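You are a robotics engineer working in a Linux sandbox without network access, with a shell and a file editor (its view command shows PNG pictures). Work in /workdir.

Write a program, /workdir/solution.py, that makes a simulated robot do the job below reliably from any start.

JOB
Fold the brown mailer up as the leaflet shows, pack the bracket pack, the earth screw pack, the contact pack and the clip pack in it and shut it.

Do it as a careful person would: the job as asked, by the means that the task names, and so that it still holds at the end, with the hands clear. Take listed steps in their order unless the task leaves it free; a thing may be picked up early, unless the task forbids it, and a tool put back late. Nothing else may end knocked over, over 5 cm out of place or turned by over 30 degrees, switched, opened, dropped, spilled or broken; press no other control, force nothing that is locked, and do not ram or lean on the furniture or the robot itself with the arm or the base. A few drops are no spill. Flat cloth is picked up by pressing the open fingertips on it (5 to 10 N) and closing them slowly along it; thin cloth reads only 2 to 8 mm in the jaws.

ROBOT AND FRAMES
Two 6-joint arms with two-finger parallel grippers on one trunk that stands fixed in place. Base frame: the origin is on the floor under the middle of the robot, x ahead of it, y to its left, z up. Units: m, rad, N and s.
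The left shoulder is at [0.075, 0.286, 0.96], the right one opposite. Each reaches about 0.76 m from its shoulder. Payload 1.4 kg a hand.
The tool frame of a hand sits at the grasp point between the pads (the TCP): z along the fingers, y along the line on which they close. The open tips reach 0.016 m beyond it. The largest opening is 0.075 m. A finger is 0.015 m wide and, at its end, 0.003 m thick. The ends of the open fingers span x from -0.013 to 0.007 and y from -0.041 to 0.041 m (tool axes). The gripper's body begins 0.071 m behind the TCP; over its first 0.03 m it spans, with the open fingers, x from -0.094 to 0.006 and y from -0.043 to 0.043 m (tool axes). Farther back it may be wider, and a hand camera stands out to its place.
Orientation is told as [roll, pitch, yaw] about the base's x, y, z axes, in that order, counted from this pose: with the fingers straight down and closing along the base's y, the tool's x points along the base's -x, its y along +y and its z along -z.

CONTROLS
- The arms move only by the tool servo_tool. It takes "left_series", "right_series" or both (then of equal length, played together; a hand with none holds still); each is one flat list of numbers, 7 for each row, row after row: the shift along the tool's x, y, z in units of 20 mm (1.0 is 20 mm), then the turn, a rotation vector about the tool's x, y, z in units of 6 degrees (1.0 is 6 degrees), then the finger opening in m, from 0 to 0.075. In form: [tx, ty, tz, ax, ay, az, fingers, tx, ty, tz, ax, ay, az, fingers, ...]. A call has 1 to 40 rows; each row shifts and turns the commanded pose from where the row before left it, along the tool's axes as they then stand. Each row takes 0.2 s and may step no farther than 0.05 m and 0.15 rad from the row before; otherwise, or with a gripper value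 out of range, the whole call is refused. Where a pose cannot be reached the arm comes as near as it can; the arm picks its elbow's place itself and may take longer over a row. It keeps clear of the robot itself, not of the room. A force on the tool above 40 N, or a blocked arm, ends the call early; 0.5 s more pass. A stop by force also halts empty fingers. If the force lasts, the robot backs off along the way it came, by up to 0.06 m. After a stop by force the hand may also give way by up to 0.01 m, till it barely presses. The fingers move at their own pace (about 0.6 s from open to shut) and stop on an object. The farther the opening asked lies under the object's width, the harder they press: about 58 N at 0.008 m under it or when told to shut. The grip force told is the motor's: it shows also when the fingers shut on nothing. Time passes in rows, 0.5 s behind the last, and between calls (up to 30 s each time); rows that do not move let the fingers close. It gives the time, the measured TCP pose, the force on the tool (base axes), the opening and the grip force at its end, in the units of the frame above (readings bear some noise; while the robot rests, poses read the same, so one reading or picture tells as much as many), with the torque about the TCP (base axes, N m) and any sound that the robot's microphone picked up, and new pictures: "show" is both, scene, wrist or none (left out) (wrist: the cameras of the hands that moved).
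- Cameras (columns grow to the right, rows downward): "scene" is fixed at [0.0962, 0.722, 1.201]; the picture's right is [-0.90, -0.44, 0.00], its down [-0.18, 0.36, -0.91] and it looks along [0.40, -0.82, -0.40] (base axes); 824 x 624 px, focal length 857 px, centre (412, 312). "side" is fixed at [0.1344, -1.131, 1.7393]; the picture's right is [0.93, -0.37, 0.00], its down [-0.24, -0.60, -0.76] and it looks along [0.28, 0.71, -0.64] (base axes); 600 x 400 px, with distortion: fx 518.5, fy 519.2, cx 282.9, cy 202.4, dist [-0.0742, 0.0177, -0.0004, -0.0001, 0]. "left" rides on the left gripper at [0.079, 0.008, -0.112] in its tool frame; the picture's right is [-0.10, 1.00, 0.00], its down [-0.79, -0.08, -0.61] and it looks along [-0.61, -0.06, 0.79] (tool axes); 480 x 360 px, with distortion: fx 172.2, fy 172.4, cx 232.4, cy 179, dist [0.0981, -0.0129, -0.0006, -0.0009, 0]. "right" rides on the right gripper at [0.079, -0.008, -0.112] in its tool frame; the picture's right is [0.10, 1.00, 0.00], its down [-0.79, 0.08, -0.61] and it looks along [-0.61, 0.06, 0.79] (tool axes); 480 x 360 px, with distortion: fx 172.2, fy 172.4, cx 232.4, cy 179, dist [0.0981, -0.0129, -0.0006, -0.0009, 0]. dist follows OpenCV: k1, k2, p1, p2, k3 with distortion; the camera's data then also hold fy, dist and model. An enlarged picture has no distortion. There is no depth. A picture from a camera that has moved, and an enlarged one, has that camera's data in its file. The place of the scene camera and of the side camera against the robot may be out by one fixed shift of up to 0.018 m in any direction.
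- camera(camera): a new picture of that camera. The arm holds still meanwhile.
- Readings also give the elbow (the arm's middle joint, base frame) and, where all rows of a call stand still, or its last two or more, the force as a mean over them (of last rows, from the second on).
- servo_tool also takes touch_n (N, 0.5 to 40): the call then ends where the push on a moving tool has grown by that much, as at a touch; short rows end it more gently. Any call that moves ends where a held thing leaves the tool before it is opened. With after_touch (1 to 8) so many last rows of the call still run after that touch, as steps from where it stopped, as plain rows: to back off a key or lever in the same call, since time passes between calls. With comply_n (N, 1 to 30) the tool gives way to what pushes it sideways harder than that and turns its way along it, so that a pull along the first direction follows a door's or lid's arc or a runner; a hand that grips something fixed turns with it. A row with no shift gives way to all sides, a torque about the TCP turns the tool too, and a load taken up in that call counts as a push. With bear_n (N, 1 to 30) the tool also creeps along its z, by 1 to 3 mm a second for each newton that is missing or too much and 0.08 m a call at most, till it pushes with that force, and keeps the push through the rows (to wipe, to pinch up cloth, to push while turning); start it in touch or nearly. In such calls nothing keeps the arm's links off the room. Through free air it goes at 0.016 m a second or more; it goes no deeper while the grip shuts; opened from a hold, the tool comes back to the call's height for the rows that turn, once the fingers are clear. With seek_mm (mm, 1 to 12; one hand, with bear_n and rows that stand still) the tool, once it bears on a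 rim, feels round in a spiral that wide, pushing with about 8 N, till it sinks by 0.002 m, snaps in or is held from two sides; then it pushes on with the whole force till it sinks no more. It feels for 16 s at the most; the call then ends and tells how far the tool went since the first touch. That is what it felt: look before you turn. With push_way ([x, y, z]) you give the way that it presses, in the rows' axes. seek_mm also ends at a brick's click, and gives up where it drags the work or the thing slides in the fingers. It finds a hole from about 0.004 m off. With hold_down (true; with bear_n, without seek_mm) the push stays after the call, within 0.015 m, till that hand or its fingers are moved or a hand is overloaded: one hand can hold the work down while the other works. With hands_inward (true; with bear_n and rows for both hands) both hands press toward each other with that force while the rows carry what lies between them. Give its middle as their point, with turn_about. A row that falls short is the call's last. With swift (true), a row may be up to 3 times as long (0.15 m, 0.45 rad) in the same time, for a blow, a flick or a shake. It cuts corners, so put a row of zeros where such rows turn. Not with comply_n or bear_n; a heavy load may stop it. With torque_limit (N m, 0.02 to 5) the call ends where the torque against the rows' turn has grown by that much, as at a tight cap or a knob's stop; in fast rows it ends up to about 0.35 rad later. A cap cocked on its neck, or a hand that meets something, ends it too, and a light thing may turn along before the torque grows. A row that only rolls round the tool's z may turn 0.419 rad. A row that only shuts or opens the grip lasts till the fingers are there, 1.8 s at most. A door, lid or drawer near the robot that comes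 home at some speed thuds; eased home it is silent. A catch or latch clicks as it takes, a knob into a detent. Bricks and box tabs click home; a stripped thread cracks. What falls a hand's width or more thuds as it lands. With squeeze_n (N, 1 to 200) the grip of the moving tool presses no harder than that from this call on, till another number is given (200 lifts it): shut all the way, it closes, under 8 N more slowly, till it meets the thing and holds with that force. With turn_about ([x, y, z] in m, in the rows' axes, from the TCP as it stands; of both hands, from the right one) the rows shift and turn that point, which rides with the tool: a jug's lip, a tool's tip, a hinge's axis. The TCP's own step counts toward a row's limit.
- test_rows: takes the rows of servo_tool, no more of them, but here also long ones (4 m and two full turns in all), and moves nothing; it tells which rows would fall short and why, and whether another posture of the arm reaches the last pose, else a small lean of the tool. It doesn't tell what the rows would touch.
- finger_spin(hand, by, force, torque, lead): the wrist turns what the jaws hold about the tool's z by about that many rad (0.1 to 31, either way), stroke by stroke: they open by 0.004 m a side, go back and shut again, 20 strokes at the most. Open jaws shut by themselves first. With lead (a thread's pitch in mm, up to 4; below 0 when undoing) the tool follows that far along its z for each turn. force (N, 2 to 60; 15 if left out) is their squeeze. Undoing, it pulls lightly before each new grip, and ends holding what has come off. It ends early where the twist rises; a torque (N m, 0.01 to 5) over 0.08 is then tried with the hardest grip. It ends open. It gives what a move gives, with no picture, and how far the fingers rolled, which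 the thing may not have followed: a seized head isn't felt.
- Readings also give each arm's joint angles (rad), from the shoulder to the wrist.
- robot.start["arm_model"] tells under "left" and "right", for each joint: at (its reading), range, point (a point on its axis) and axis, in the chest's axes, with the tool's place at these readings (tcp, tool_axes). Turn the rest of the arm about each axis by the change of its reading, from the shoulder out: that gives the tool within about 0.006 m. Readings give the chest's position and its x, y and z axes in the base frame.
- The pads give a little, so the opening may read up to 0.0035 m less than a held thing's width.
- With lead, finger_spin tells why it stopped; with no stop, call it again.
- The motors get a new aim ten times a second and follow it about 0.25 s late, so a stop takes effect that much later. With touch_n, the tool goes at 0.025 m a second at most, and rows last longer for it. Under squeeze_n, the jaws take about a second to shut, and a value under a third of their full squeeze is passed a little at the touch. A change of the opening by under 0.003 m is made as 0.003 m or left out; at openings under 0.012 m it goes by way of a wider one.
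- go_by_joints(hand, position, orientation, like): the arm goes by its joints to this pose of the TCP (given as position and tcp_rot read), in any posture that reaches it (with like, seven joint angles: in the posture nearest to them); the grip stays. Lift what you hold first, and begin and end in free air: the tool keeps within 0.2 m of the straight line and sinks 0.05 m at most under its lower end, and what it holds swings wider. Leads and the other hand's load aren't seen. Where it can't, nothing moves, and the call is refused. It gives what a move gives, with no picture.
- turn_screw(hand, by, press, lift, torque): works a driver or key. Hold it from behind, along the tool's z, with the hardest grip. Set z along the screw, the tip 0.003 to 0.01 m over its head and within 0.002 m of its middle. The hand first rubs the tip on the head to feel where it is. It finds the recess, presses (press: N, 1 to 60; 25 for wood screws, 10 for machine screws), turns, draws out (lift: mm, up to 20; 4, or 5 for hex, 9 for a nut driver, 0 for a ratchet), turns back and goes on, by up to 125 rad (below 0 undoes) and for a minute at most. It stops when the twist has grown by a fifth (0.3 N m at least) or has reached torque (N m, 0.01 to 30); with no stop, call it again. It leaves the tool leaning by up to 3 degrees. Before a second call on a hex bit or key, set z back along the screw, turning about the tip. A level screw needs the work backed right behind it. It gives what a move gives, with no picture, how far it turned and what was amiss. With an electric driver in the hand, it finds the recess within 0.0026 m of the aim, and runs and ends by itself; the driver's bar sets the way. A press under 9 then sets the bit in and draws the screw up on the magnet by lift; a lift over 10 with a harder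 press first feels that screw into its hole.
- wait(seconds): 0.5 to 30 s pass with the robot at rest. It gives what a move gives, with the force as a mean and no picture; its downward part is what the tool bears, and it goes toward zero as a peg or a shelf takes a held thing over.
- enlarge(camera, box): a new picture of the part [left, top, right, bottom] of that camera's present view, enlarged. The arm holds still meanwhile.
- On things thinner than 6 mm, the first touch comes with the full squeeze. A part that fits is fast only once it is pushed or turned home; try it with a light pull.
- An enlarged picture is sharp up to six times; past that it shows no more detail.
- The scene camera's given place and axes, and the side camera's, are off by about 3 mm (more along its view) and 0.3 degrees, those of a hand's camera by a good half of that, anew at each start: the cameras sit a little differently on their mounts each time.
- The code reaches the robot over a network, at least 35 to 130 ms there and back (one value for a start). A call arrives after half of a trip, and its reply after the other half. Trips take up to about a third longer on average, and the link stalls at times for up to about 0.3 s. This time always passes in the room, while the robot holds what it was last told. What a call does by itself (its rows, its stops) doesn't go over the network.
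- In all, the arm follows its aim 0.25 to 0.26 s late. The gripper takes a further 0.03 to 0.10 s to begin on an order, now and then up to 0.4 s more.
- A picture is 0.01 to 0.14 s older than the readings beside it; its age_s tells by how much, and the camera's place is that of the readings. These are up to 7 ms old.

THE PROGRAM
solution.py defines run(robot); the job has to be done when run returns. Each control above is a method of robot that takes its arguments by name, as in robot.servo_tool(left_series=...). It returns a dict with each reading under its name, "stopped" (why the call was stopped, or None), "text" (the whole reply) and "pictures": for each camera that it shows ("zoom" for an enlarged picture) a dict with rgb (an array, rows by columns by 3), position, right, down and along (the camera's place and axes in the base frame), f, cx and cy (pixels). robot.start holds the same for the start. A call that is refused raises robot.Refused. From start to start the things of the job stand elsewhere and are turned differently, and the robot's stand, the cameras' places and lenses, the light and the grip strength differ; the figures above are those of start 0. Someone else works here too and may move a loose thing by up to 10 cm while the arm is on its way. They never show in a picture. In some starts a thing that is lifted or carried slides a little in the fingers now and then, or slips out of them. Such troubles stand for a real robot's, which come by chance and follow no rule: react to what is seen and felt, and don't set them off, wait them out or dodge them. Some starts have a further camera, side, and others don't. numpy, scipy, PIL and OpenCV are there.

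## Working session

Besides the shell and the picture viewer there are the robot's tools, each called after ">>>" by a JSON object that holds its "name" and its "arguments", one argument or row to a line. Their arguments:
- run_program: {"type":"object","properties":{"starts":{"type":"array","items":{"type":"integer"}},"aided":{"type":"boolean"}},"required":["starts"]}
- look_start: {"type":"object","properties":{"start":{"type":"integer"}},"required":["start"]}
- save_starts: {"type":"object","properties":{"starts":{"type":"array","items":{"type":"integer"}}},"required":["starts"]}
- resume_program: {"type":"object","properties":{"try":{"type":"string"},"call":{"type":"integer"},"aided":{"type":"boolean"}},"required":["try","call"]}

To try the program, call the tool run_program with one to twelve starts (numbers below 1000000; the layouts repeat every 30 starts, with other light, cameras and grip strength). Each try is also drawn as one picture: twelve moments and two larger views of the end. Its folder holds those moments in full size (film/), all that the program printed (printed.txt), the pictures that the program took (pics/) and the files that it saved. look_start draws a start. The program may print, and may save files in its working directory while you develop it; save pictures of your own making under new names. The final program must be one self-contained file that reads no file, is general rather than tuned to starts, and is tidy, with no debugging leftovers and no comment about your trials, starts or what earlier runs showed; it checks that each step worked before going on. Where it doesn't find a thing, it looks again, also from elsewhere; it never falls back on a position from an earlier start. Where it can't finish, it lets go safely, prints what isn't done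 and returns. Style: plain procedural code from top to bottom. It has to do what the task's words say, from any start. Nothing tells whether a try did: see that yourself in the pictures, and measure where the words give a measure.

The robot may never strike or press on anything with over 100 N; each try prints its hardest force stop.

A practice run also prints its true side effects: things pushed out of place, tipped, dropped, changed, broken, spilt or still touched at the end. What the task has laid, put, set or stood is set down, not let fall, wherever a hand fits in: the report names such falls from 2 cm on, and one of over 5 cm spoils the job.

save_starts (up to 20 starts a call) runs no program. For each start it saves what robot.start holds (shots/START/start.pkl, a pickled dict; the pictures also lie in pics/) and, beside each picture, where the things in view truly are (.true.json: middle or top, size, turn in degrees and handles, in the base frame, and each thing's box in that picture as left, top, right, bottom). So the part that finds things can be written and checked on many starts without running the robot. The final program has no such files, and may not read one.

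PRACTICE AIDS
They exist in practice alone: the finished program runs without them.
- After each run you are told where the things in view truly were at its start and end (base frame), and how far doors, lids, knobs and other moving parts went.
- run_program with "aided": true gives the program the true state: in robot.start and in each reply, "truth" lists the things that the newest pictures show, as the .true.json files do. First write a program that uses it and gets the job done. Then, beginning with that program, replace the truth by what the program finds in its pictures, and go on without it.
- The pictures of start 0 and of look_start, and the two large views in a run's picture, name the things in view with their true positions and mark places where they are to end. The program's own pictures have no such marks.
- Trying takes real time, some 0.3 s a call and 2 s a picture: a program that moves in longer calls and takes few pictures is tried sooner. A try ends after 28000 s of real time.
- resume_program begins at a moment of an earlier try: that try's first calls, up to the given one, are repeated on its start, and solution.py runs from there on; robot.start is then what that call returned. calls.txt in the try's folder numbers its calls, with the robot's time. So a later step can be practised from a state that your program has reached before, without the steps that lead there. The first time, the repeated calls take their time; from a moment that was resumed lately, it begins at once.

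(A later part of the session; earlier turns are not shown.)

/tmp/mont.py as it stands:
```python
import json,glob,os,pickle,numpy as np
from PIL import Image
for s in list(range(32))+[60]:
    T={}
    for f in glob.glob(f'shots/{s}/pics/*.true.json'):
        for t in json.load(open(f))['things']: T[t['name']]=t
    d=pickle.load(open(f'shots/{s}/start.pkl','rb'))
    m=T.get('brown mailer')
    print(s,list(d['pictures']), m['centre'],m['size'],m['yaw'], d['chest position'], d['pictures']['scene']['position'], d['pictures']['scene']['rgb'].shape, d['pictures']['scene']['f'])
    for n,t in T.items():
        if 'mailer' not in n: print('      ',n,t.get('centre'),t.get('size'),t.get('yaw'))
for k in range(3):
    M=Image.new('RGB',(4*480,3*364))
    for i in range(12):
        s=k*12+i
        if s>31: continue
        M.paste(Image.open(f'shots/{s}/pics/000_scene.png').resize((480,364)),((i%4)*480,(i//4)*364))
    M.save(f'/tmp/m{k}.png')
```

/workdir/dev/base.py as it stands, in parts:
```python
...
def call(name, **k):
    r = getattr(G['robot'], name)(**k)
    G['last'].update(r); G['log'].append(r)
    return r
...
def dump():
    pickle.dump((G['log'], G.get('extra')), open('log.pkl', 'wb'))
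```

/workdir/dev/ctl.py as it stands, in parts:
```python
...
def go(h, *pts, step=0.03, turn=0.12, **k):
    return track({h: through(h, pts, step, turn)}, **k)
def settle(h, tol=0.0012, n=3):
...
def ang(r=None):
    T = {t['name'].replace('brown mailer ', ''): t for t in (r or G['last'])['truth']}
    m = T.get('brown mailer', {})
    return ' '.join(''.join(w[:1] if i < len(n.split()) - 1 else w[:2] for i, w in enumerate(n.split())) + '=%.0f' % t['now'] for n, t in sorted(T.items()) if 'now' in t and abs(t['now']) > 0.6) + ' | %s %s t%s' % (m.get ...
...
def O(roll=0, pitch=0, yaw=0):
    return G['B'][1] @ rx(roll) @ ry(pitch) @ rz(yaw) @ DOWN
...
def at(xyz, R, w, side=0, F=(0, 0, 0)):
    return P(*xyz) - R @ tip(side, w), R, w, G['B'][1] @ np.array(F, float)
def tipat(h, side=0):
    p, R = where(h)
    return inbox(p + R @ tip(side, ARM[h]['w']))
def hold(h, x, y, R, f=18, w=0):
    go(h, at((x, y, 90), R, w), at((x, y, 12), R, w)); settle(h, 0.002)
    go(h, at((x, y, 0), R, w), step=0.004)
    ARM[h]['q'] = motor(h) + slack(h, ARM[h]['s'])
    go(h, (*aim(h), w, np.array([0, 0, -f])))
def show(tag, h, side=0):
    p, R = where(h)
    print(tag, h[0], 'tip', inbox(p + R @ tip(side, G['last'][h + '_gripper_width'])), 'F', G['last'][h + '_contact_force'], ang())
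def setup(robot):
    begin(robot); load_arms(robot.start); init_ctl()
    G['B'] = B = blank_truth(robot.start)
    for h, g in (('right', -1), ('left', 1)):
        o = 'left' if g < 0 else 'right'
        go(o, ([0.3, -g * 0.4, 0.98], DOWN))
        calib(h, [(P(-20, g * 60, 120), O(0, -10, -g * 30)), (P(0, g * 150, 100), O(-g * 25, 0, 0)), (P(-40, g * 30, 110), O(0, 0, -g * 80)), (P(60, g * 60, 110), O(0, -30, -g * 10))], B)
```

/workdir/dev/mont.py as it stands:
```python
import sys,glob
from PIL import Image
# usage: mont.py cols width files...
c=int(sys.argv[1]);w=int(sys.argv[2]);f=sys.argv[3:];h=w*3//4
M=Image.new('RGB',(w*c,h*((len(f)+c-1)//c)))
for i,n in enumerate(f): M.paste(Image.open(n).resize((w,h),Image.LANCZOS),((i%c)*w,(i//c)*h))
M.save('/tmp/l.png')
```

>>> {"name": "run_program", "arguments": {
  "starts": [20],
  "aided": true
}}

```text
start 20: the program ran to its end; ended at 98 s after 54 calls; force stops 0; side effects: so box is still touched; picture: runs/011_start20/film.png
truly, at the start (base frame, m): brown mailer middle [0.391, 0.021, 0.741], turned -93.0 degrees; bracket pack middle [0.426, 0.355, 0.752], turned -137.0 degrees; brown mailer inside top [0.395, 0.021, 0.743], turned -93.0 degrees; earth screw pack middle [0.582, 0.207, 0.749], turned -159.0 degrees; contact pack middle [0.422, -0.367, 0.75], turned -88.0 degrees; clip pack middle [0.504, -0.269, 0.749], turned 121.0 degrees; brown mailer left front ear middle [0.306, 0.153, 0.741], turned to -0.0 degrees (shut 90.0, open 0.0); brown mailer front wall middle [0.298, 0.026, 0.741], turned to 0.0 degrees (shut 90.0, open 0.0); brown mailer left outer wall middle [0.398, 0.156, 0.741], turned to 0.0 degrees (shut 90.0, open 0.0); brown mailer right front ear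 middle [0.293, -0.101, 0.741], turned to -0.0 degrees (shut 90.0, open 0.0); brown mailer left wall top middle [0.399, 0.191, 0.741], turned to 0.0 degrees (shut 90.0, open 0.0); brown mailer right outer wall middle [0.384, -0.113, 0.741], turned to 0.0 degrees (shut 90.0, open 0.0); brown mailer right wall top middle [0.383, -0.148, 0.741], turned to 0.0 degrees (shut 90.0, open 0.0); brown mailer left inner wall middle [0.401, 0.225, 0.741], turned to 0.0 degrees (shut 90.0, open 0.0); brown mailer right inner wall middle [0.381, -0.182, 0.741], turned to 0.0 degrees (shut 90.0, open 0.0); brown mailer left back ear middle [0.489, 0.144, 0.741], turned to 0.0 degrees (shut 90.0, open 0.0)
truly, at the end (base frame, m): brown mailer middle [0.391, 0.022, 0.741], turned -93.0 degrees; bracket pack middle [0.426, 0.355, 0.752], turned -137.0 degrees; brown mailer inside top [0.395, 0.021, 0.743], turned -93.0 degrees; earth screw pack middle [0.582, 0.207, 0.749], turned -159.0 degrees; contact pack middle [0.422, -0.367, 0.75], turned -88.0 degrees; clip pack middle [0.504, -0.269, 0.749], turned 121.0 degrees; brown mailer front wall middle [0.299, 0.026, 0.742], turned to 1.1 degrees (shut 90.0, open 0.0); brown mailer back wall middle [0.484, 0.017, 0.741], turned to 0.0 degrees (shut 90.0, open 0.0); brown mailer left front ear middle [0.306, 0.153, 0.742], turned to -0.0 degrees (shut 90.0, open 0.0); brown mailer right outer wall middle [0.385, -0.113, 0.741], turned to 0.0 degrees (shut 90.0, open 0.0); brown mailer right back ear middle [0.476, -0.11, 0.741], turned to 0.0 degrees (shut 90.0, open 0.0); brown mailer right wall top middle [0.383, -0.148, 0.742], turned to -0.0 degrees (shut 90.0, open 0.0); brown mailer left outer wall middle [0.398, 0.156, 0.741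], turned to 0.0 degrees (shut 90.0, open 0.0); brown mailer right front ear middle [0.293, -0.101, 0.742], turned to -0.0 degrees (shut 90.0, open 0.0); brown mailer lid middle [0.575, 0.012, 0.741], turned to -0.0 degrees (shut 90.0, open 0.0); brown mailer left wall top middle [0.4, 0.191, 0.742], turned to -0.0 degrees (shut 90.0, open 0.0)
truly, parts that move: brown mailer left front ear turns from 90 (shut) to 0 (open) degrees: -0 at the start, -0 to -0 on the way, -0 at the end; brown mailer front wall turns from 90 (shut) to 0 (open) degrees: 0 at the start, 0 to 1.1 on the way, 1.1 at the end; brown mailer left outer wall turns from 90 (shut) to 0 (open) degrees: 0 at the start, 0 to 0 on the way, 0 at the end; brown mailer right front ear turns from 90 (shut) to 0 (open) degrees: -0 at the start, -0 to -0 on the way, -0 at the end; brown mailer left wall top turns from 90 (shut) to 0 (open) degrees: 0 at the start, 0 to 0 on the way, -0 at the end; brown mailer right outer wall turns from 90 (shut) to 0 (open) degrees: 0 at the start, 0 to 0 on the way, 0 at the end; brown mailer right wall top turns from 90 (shut) to 0 (open) degrees: 0 at the start, 0 to 0 on the way, -0 at the end; brown mailer left inner wall turns from 90 (shut) to 0 (open) degrees: 0 at the start, 0 to 0 on the way, 0 at the end
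right off [ 0.79 -1.72  3.85 -4.59  1.78 -0.33] [-0.4897  6.212  -3.4061] rms 2.46350053923054
left off [ 0.23  0.8  -1.37  1.97  1.13 -0.28] [ 1.0053 -0.593   0.0124] rms 2.0474645312963533
hold r tip [ 27.1 -29.4   1.3] F [0.2, 0.8, 20.0]  | [0.391, 0.021, 0.741] -93.0 t0
down l tip [-130.    39.5    0.9] F [-0.1, -0.3, 7.8]  | [0.391, 0.021, 0.741] -93.0 t0
in l tip [-128.9   40.3    2. ] F [-4.2, 2.6, 0.1]  | [0.391, 0.021, 0.741] -93.0 t0
in l tip [-125.9   41.3    3.2] F [-1.9, 1.8, -0.4]  | [0.391, 0.021, 0.741] -93.0 t0
(-126, 6) l tip [-125.2   41.1    4.2] F [-3.2, 1.2, -3.6]  | [0.391, 0.021, 0.741] -93.0 t0
(-124, 14) l tip [-112.7   35.7   16.4] F [-0.3, -0.7, -2.2] fwa=1 | [0.391, 0.021, 0.741] -93.0 t0
(-120, 22) l tip [-101.7   29.2   23.8] F [-0.3, -0.4, -3.6] fwa=1 | [0.391, 0.021, 0.741] -93.0 t0
(-110, 30) l tip [-89.3  27.9  32.1] F [-0.8, -0.7, -3.2] fwa=1 | [0.391, 0.021, 0.741] -93.0 t0
off l tip [-135.    34.2   26.9] F [2.3, -3.7, -2.7] fwa=1 | [0.391, 0.021, 0.741] -93.0 t0
off l tip [-135.2   33.2   27.7] F [3.9, -4.0, -2.7] fwa=1 | [0.391, 0.021, 0.741] -93.0 t0
(-92, 30) l tip [-95.7  36.1  26.6] F [-1.5, -0.5, -3.7] fwa=1 | [0.391, 0.022, 0.741] -93.0 t0
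   off l tip [-124.6   41.    29.5] F [3.2, -4.2, -1.4] fwa=1 | [0.391, 0.022, 0.741] -93.0 t0
(-75, 40) l tip [-75.3  40.   40.3] F [-3.2, 3.3, 0.7] fwa=1 | [0.391, 0.022, 0.741] -93.0 t0
   off l tip [-124.6   41.5   29.8] F [3.4, -3.4, -1.7] fwa=1 | [0.391, 0.022, 0.741] -93.0 t0
(-64, 45) l tip [-64.3  40.1  45.3] F [-4.6, 3.7, 1.4] fwa=1 | [0.391, 0.022, 0.741] -93.0 t0
   off l tip [-125.4   41.1   30.3] F [2.5, -4.1, -1.8] fwa=1 | [0.391, 0.022, 0.741] -93.0 t0
(-50, 45) l tip [-49.7  40.   46.4] F [-3.9, 4.7, 1.1] fwa=1 | [0.391, 0.022, 0.741] -93.0 t0
   off l tip [-125.    40.6   29.9] F [1.5, -4.2, -1.9] fwa=1 | [0.391, 0.022, 0.741] -93.0 t0
(-40, 42) l tip [-39.4  39.6  43.2] F [-3.1, 3.5, 1.5] fwa=1 | [0.391, 0.022, 0.741] -93.0 t0
   off l tip [-125.5   41.4   30.8] F [2.4, -3.9, -2.3] fwa=1 | [0.391, 0.022, 0.741] -93.0 t0
  STOP None ['left hand out of reach, approached as far as the arm can: row 12 (row 12: the arm would meet the other arm; short by 0.006 m and 0.0 rad)']
(-28, 33) l tip [-41.5  39.7  33.2] F [-3.6, 3.4, 1.6] fwa=1 | [0.391, 0.022, 0.741] -93.0 t0
   off l tip [-122.2   39.3   29.4] F [3.3, -3.7, -2.1] fwa=1 | [0.391, 0.022, 0.741] -93.0 t0
off l tip [-122.3   38.6   29.8] F [2.6, -3.5, -1.6] fwa=1 | [0.391, 0.022, 0.741] -93.0 t0
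```

```bash
cd /workdir; cat > dev/e3.py <<'E'
def run(robot):
    setup(robot)
    go('left', at((-140,60,100),O(0,-10,-90),0.04,-1))
    hold('right',35,-45,O(30,-10,50),22); show('hold','right')
    h='left'; R=O(0,-5,-90); w=0.04; Y=50
    A=lambda x,z,R=R,F=0,D=0: at((x,Y,z),R,w,-1,(F,0,-D))
    for N in (8,12):
        go(h, A(-129,30), A(-129,6)); settle(h)
        go(h, A(-129,-2),step=.003); show('down',h,-1); z0=tipat(h,-1)[2]
        go(h, A(-126,z0,F=N,D=2),step=.002); show('in',h,-1)
        go(h, A(-126,z0+8,F=N),step=.004); show('up',h,-1)
        call('enlarge',camera='left',box=[160,120,280,210])
        if 'fwa=' in ang() and 'fwa=1 ' not in ang(): break
    else: return
    for x,z in ((-124,16),(-120,22),(-110,30)):
        go(h, A(x,z,F=3),step=.004); show((x,z),h,-1)
    go(h, A(-140,30)); show('off',h,-1)
    call('wait',seconds=3); show('off',h,-1)
    R2=O(0,-25,-90)
    go(h, A(-140,4,R2))
    for pts in ([(-120,4),(-105,20),(-92,30)],[(-75,40)],[(-64,45)],[(-50,45)],[(-40,42)],[(-28,33)]):
        go(h, *[A(x,z,R2) for x,z in pts],step=.008); show(pts[-1],h,-1)
        if pts[-1][0]>-60: call('camera',camera='scene')
        go(h, A(-80,45,R2),A(-125,30,R2),step=.015); show('   off',h,-1)
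    call('wait',seconds=10); show('off',h,-1)
    dump()
E
cat dev/base.py dev/kin.py dev/vis0.py dev/ctl.py dev/e3.py > solution.py
```

```text
(no output)
```

>>> {"name": "run_program", "arguments": {
  "starts": [20],
  "aided": true
}}

```text
start 20: the program ran to its end; ended at 99 s after 55 calls; force stops 0; side effects: so box is still touched; picture: runs/012_start20/film.png
truly, at the start (base frame, m): brown mailer middle [0.391, 0.021, 0.741], turned -93.0 degrees; bracket pack middle [0.426, 0.355, 0.752], turned -137.0 degrees; brown mailer inside top [0.395, 0.021, 0.743], turned -93.0 degrees; earth screw pack middle [0.582, 0.207, 0.749], turned -159.0 degrees; contact pack middle [0.422, -0.367, 0.75], turned -88.0 degrees; clip pack middle [0.504, -0.269, 0.749], turned 121.0 degrees; brown mailer left front ear middle [0.306, 0.153, 0.741], turned to -0.0 degrees (shut 90.0, open 0.0); brown mailer front wall middle [0.298, 0.026, 0.741], turned to 0.0 degrees (shut 90.0, open 0.0); brown mailer left outer wall middle [0.398, 0.156, 0.741], turned to 0.0 degrees (shut 90.0, open 0.0); brown mailer right front ear middle [0.293, -0.101, 0.741], turned to -0.0 degrees (shut 90.0, open 0.0); brown mailer left wall top middle [0.399, 0.191, 0.741], turned to 0.0 degrees (shut 90.0, open 0.0); brown mailer right outer wall middle [0.384, -0.113, 0.741], turned to 0.0 degrees (shut 90.0, open 0.0); brown mailer right wall top middle [0.383, -0.148, 0.741], turned to 0.0 degrees (shut 90.0, open 0.0); brown mailer left inner wall middle [0.401, 0.225, 0.741], turned to 0.0 degrees (shut 90.0, open 0.0); brown mailer right inner wall middle [0.381, -0.182, 0.741], turned to 0.0 degrees (shut 90.0, open 0.0); brown mailer left back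 ear middle [0.489, 0.144, 0.741], turned to 0.0 degrees (shut 90.0, open 0.0)
truly, at the end (base frame, m): brown mailer middle [0.396, 0.021, 0.741], turned -95.0 degrees; bracket pack middle [0.426, 0.355, 0.752], turned -137.0 degrees; brown mailer inside top [0.4, 0.021, 0.743], turned -95.0 degrees; earth screw pack middle [0.582, 0.207, 0.749], turned -159.0 degrees; contact pack middle [0.422, -0.367, 0.75], turned -88.0 degrees; clip pack middle [0.504, -0.269, 0.749], turned 121.0 degrees; brown mailer front wall middle [0.303, 0.029, 0.742], turned to 0.9 degrees (shut 90.0, open 0.0); brown mailer back wall middle [0.488, 0.013, 0.741], turned to 0.0 degrees (shut 90.0, open 0.0); brown mailer left front ear middle [0.315, 0.156, 0.742], turned to 0.0 degrees (shut 90.0, open 0.0); brown mailer right outer wall middle [0.384, -0.113, 0.742], turned to 0.0 degrees (shut 90.0, open 0.0); brown mailer right back ear middle [0.476, -0.114, 0.742], turned to 0.0 degrees (shut 90.0, open 0.0); brown mailer right wall top middle [0.381, -0.148, 0.742], turned to -0.0 degrees (shut 90.0, open 0.0); brown mailer right front ear middle [0.293, -0.098, 0.742], turned to 0.0 degrees (shut 90.0, open 0.0); brown mailer left outer wall middle [0.407, 0.156, 0.742], turned to 0.0 degrees (shut 90.0, open 0.0); brown mailer lid middle [0.579, 0.005, 0.741], turned to -0.0 degrees (shut 90.0, open 0.0); brown mailer right inner wall middle [0.378, -0.182, 0.742], turned to -0.0 degrees (shut 90.0, open 0.0)
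truly, parts that move: brown mailer left front ear turns from 90 (shut) to 0 (open) degrees: -0 at the start, -0 to -0 on the way, 0 at the end; brown mailer front wall turns from 90 (shut) to 0 (open) degrees: 0 at the start, 0 to 1.5 on the way, 0.9 at the end; brown mailer left outer wall turns from 90 (shut) to 0 (open) degrees: 0 at the start, 0 to 0 on the way, 0 at the end; brown mailer right front ear turns from 90 (shut) to 0 (open) degrees: -0 at the start, -0 to -0 on the way, 0 at the end; brown mailer left wall top turns from 90 (shut) to 0 (open) degrees: 0 at the start, 0 to 0 on the way, -0 at the end; brown mailer right outer wall turns from 90 (shut) to 0 (open) degrees: 0 at the start, 0 to 0 on the way, 0 at the end; brown mailer right wall top turns from 90 (shut) to 0 (open) degrees: 0 at the start, 0 to 0 on the way, -0 at the end; brown mailer left inner wall turns from 90 (shut) to 0 (open) degrees: 0 at the start, 0 to 0 on the way, 0 at the end
right off [ 0.79 -1.72  3.91 -4.66  1.76 -0.3 ] [-0.5036  6.2576 -3.6898] rms 2.4658392045305817
left off [ 0.24  0.76 -1.36  2.06  1.09 -0.24] [ 0.8709 -0.5886  0.3429] rms 1.9385740176274522
hold r tip [ 34.3 -47.3  -0.9] F [0.2, -0.6, 21.7]  | [0.391, 0.021, 0.741] -93.0 t0
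down l tip [-129.1   49.4    1. ] F [1.7, 1.3, 8.0]  | [0.391, 0.021, 0.741] -93.0 t0
in l tip [-119.7   52.     3.1] F [-8.5, 4.1, 0.0]  | [0.395, 0.021, 0.741] -95.0 t0
up l tip [-118.9   52.     5.4] F [-5.4, 0.7, -4.1] fwa=1 | [0.396, 0.021, 0.741] -95.0 t0
(-124, 16) l tip [-109.6   41.3   20. ] F [-0.9, -0.4, -2.9] fwa=1 | [0.396, 0.021, 0.741] -95.0 t0
(-120, 22) l tip [-105.1   40.3   22.8] F [-0.1, 0.1, -4.6] fwa=1 | [0.396, 0.021, 0.741] -95.0 t0
(-110, 30) l tip [-93.2  40.3  31.3] F [-1.7, -0.4, -2.4] fwa=1 | [0.396, 0.021, 0.741] -95.0 t0
off l tip [-138.    47.    27.1] F [2.8, -2.8, -1.8] fwa=1 | [0.396, 0.021, 0.741] -95.0 t0
off l tip [-138.4   46.4   27.9] F [2.7, -3.5, -1.8] fwa=1 | [0.396, 0.021, 0.741] -95.0 t0
(-92, 30) l tip [-95.3  47.   27.9] F [-0.2, -0.1, -4.0] fwa=1 | [0.396, 0.021, 0.741] -95.0 t0
   off l tip [-124.5   52.6   29.3] F [3.0, -3.9, -2.8] fwa=1 | [0.396, 0.021, 0.741] -95.0 t0
(-75, 40) l tip [-75.1  50.5  39.6] F [-3.4, 2.7, 0.7] fwa=1 | [0.396, 0.021, 0.741] -95.0 t0
   off l tip [-124.9   51.8   28.9] F [2.9, -3.7, -1.9] fwa=1 | [0.396, 0.021, 0.741] -95.0 t0
(-64, 45) l tip [-64.4  50.   44.4] F [-4.0, 3.8, 0.5] fwa=1 | [0.396, 0.021, 0.741] -95.0 t0
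   off l tip [-124.8   52.5   29.1] F [2.9, -4.4, -2.1] fwa=1 | [0.396, 0.021, 0.741] -95.0 t0
(-50, 45) l tip [-50.2  50.3  44.9] F [-4.0, 2.6, 1.1] fwa=1 | [0.396, 0.021, 0.741] -95.0 t0
   off l tip [-124.9   51.9   28.6] F [2.2, -3.9, -3.4] fwa=1 | [0.396, 0.021, 0.741] -95.0 t0
(-40, 42) l tip [-40.   50.9  41.8] F [-4.3, 2.5, 0.8] fwa=1 | [0.396, 0.021, 0.741] -95.0 t0
   off l tip [-124.2   51.2   29.9] F [2.5, -4.9, -2.3] fwa=1 | [0.396, 0.021, 0.741] -95.0 t0
(-28, 33) l tip [-27.5  50.1  33.3] F [-4.3, 3.7, 1.2] fwa=1 | [0.396, 0.021, 0.741] -95.0 t0
   off l tip [-125.1   51.7   28.8] F [2.3, -3.1, -2.5] fwa=1 | [0.396, 0.021, 0.741] -95.0 t0
off l tip [-124.5   50.7   29.5] F [2.2, -4.4, -2.0] fwa=1 | [0.396, 0.021, 0.741] -95.0 t0
```

```bash
cd /workdir; python3 dev/mont.py 2 800 runs/012*/pics/*zoom.png runs/004_start12/pics/009_zoom.png
```

```text
(no output)
```

View /tmp/l.png

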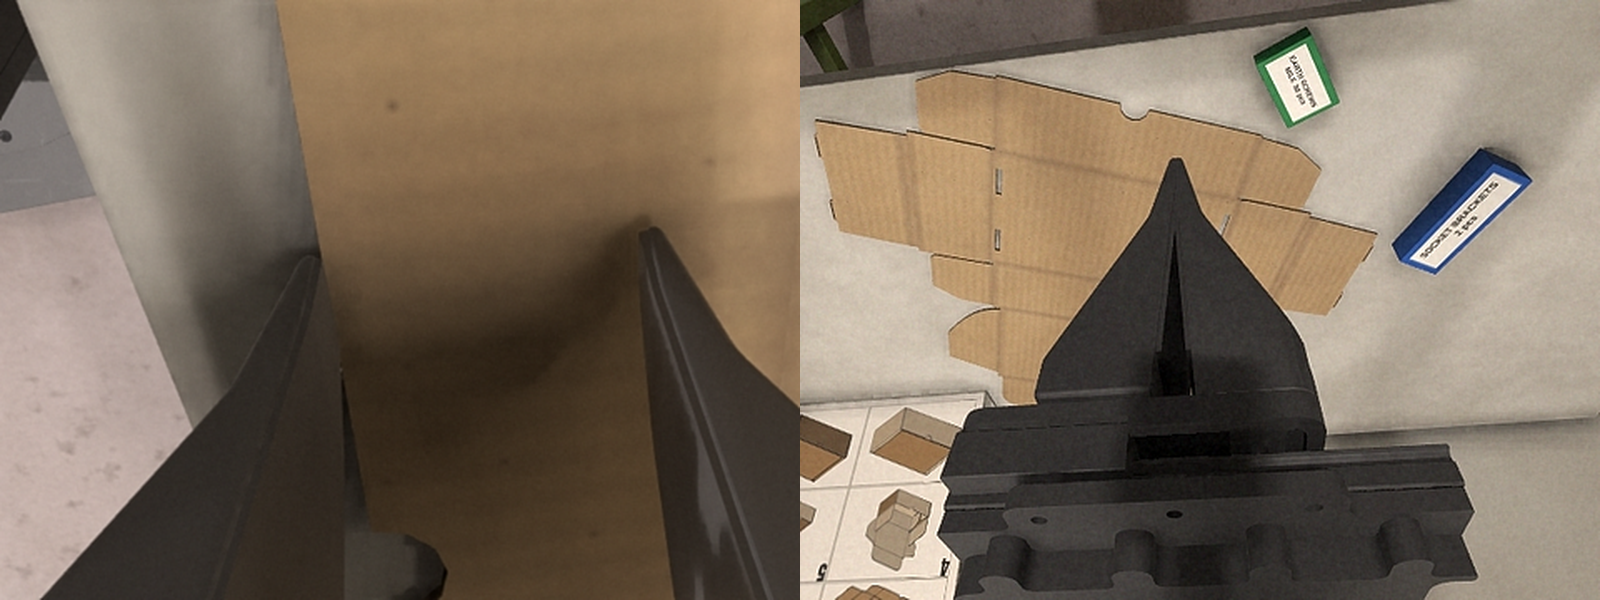

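```bash
cd /workdir; ls; ls dev runs
```

```text
dev
pics
runs
shots
solution.py
start0
dev:
base.py
ctl.py
e1.py
e2.py
e3.py
kin.py
mont.py
rect.py
vis0.py

runs:
003_start1
004_start12
005_start20
006_start20
006_start21
007_start20
008_start20
009_start20
010_start21
010_start22
010_start23
010_start24
011_start20
012_start20
```

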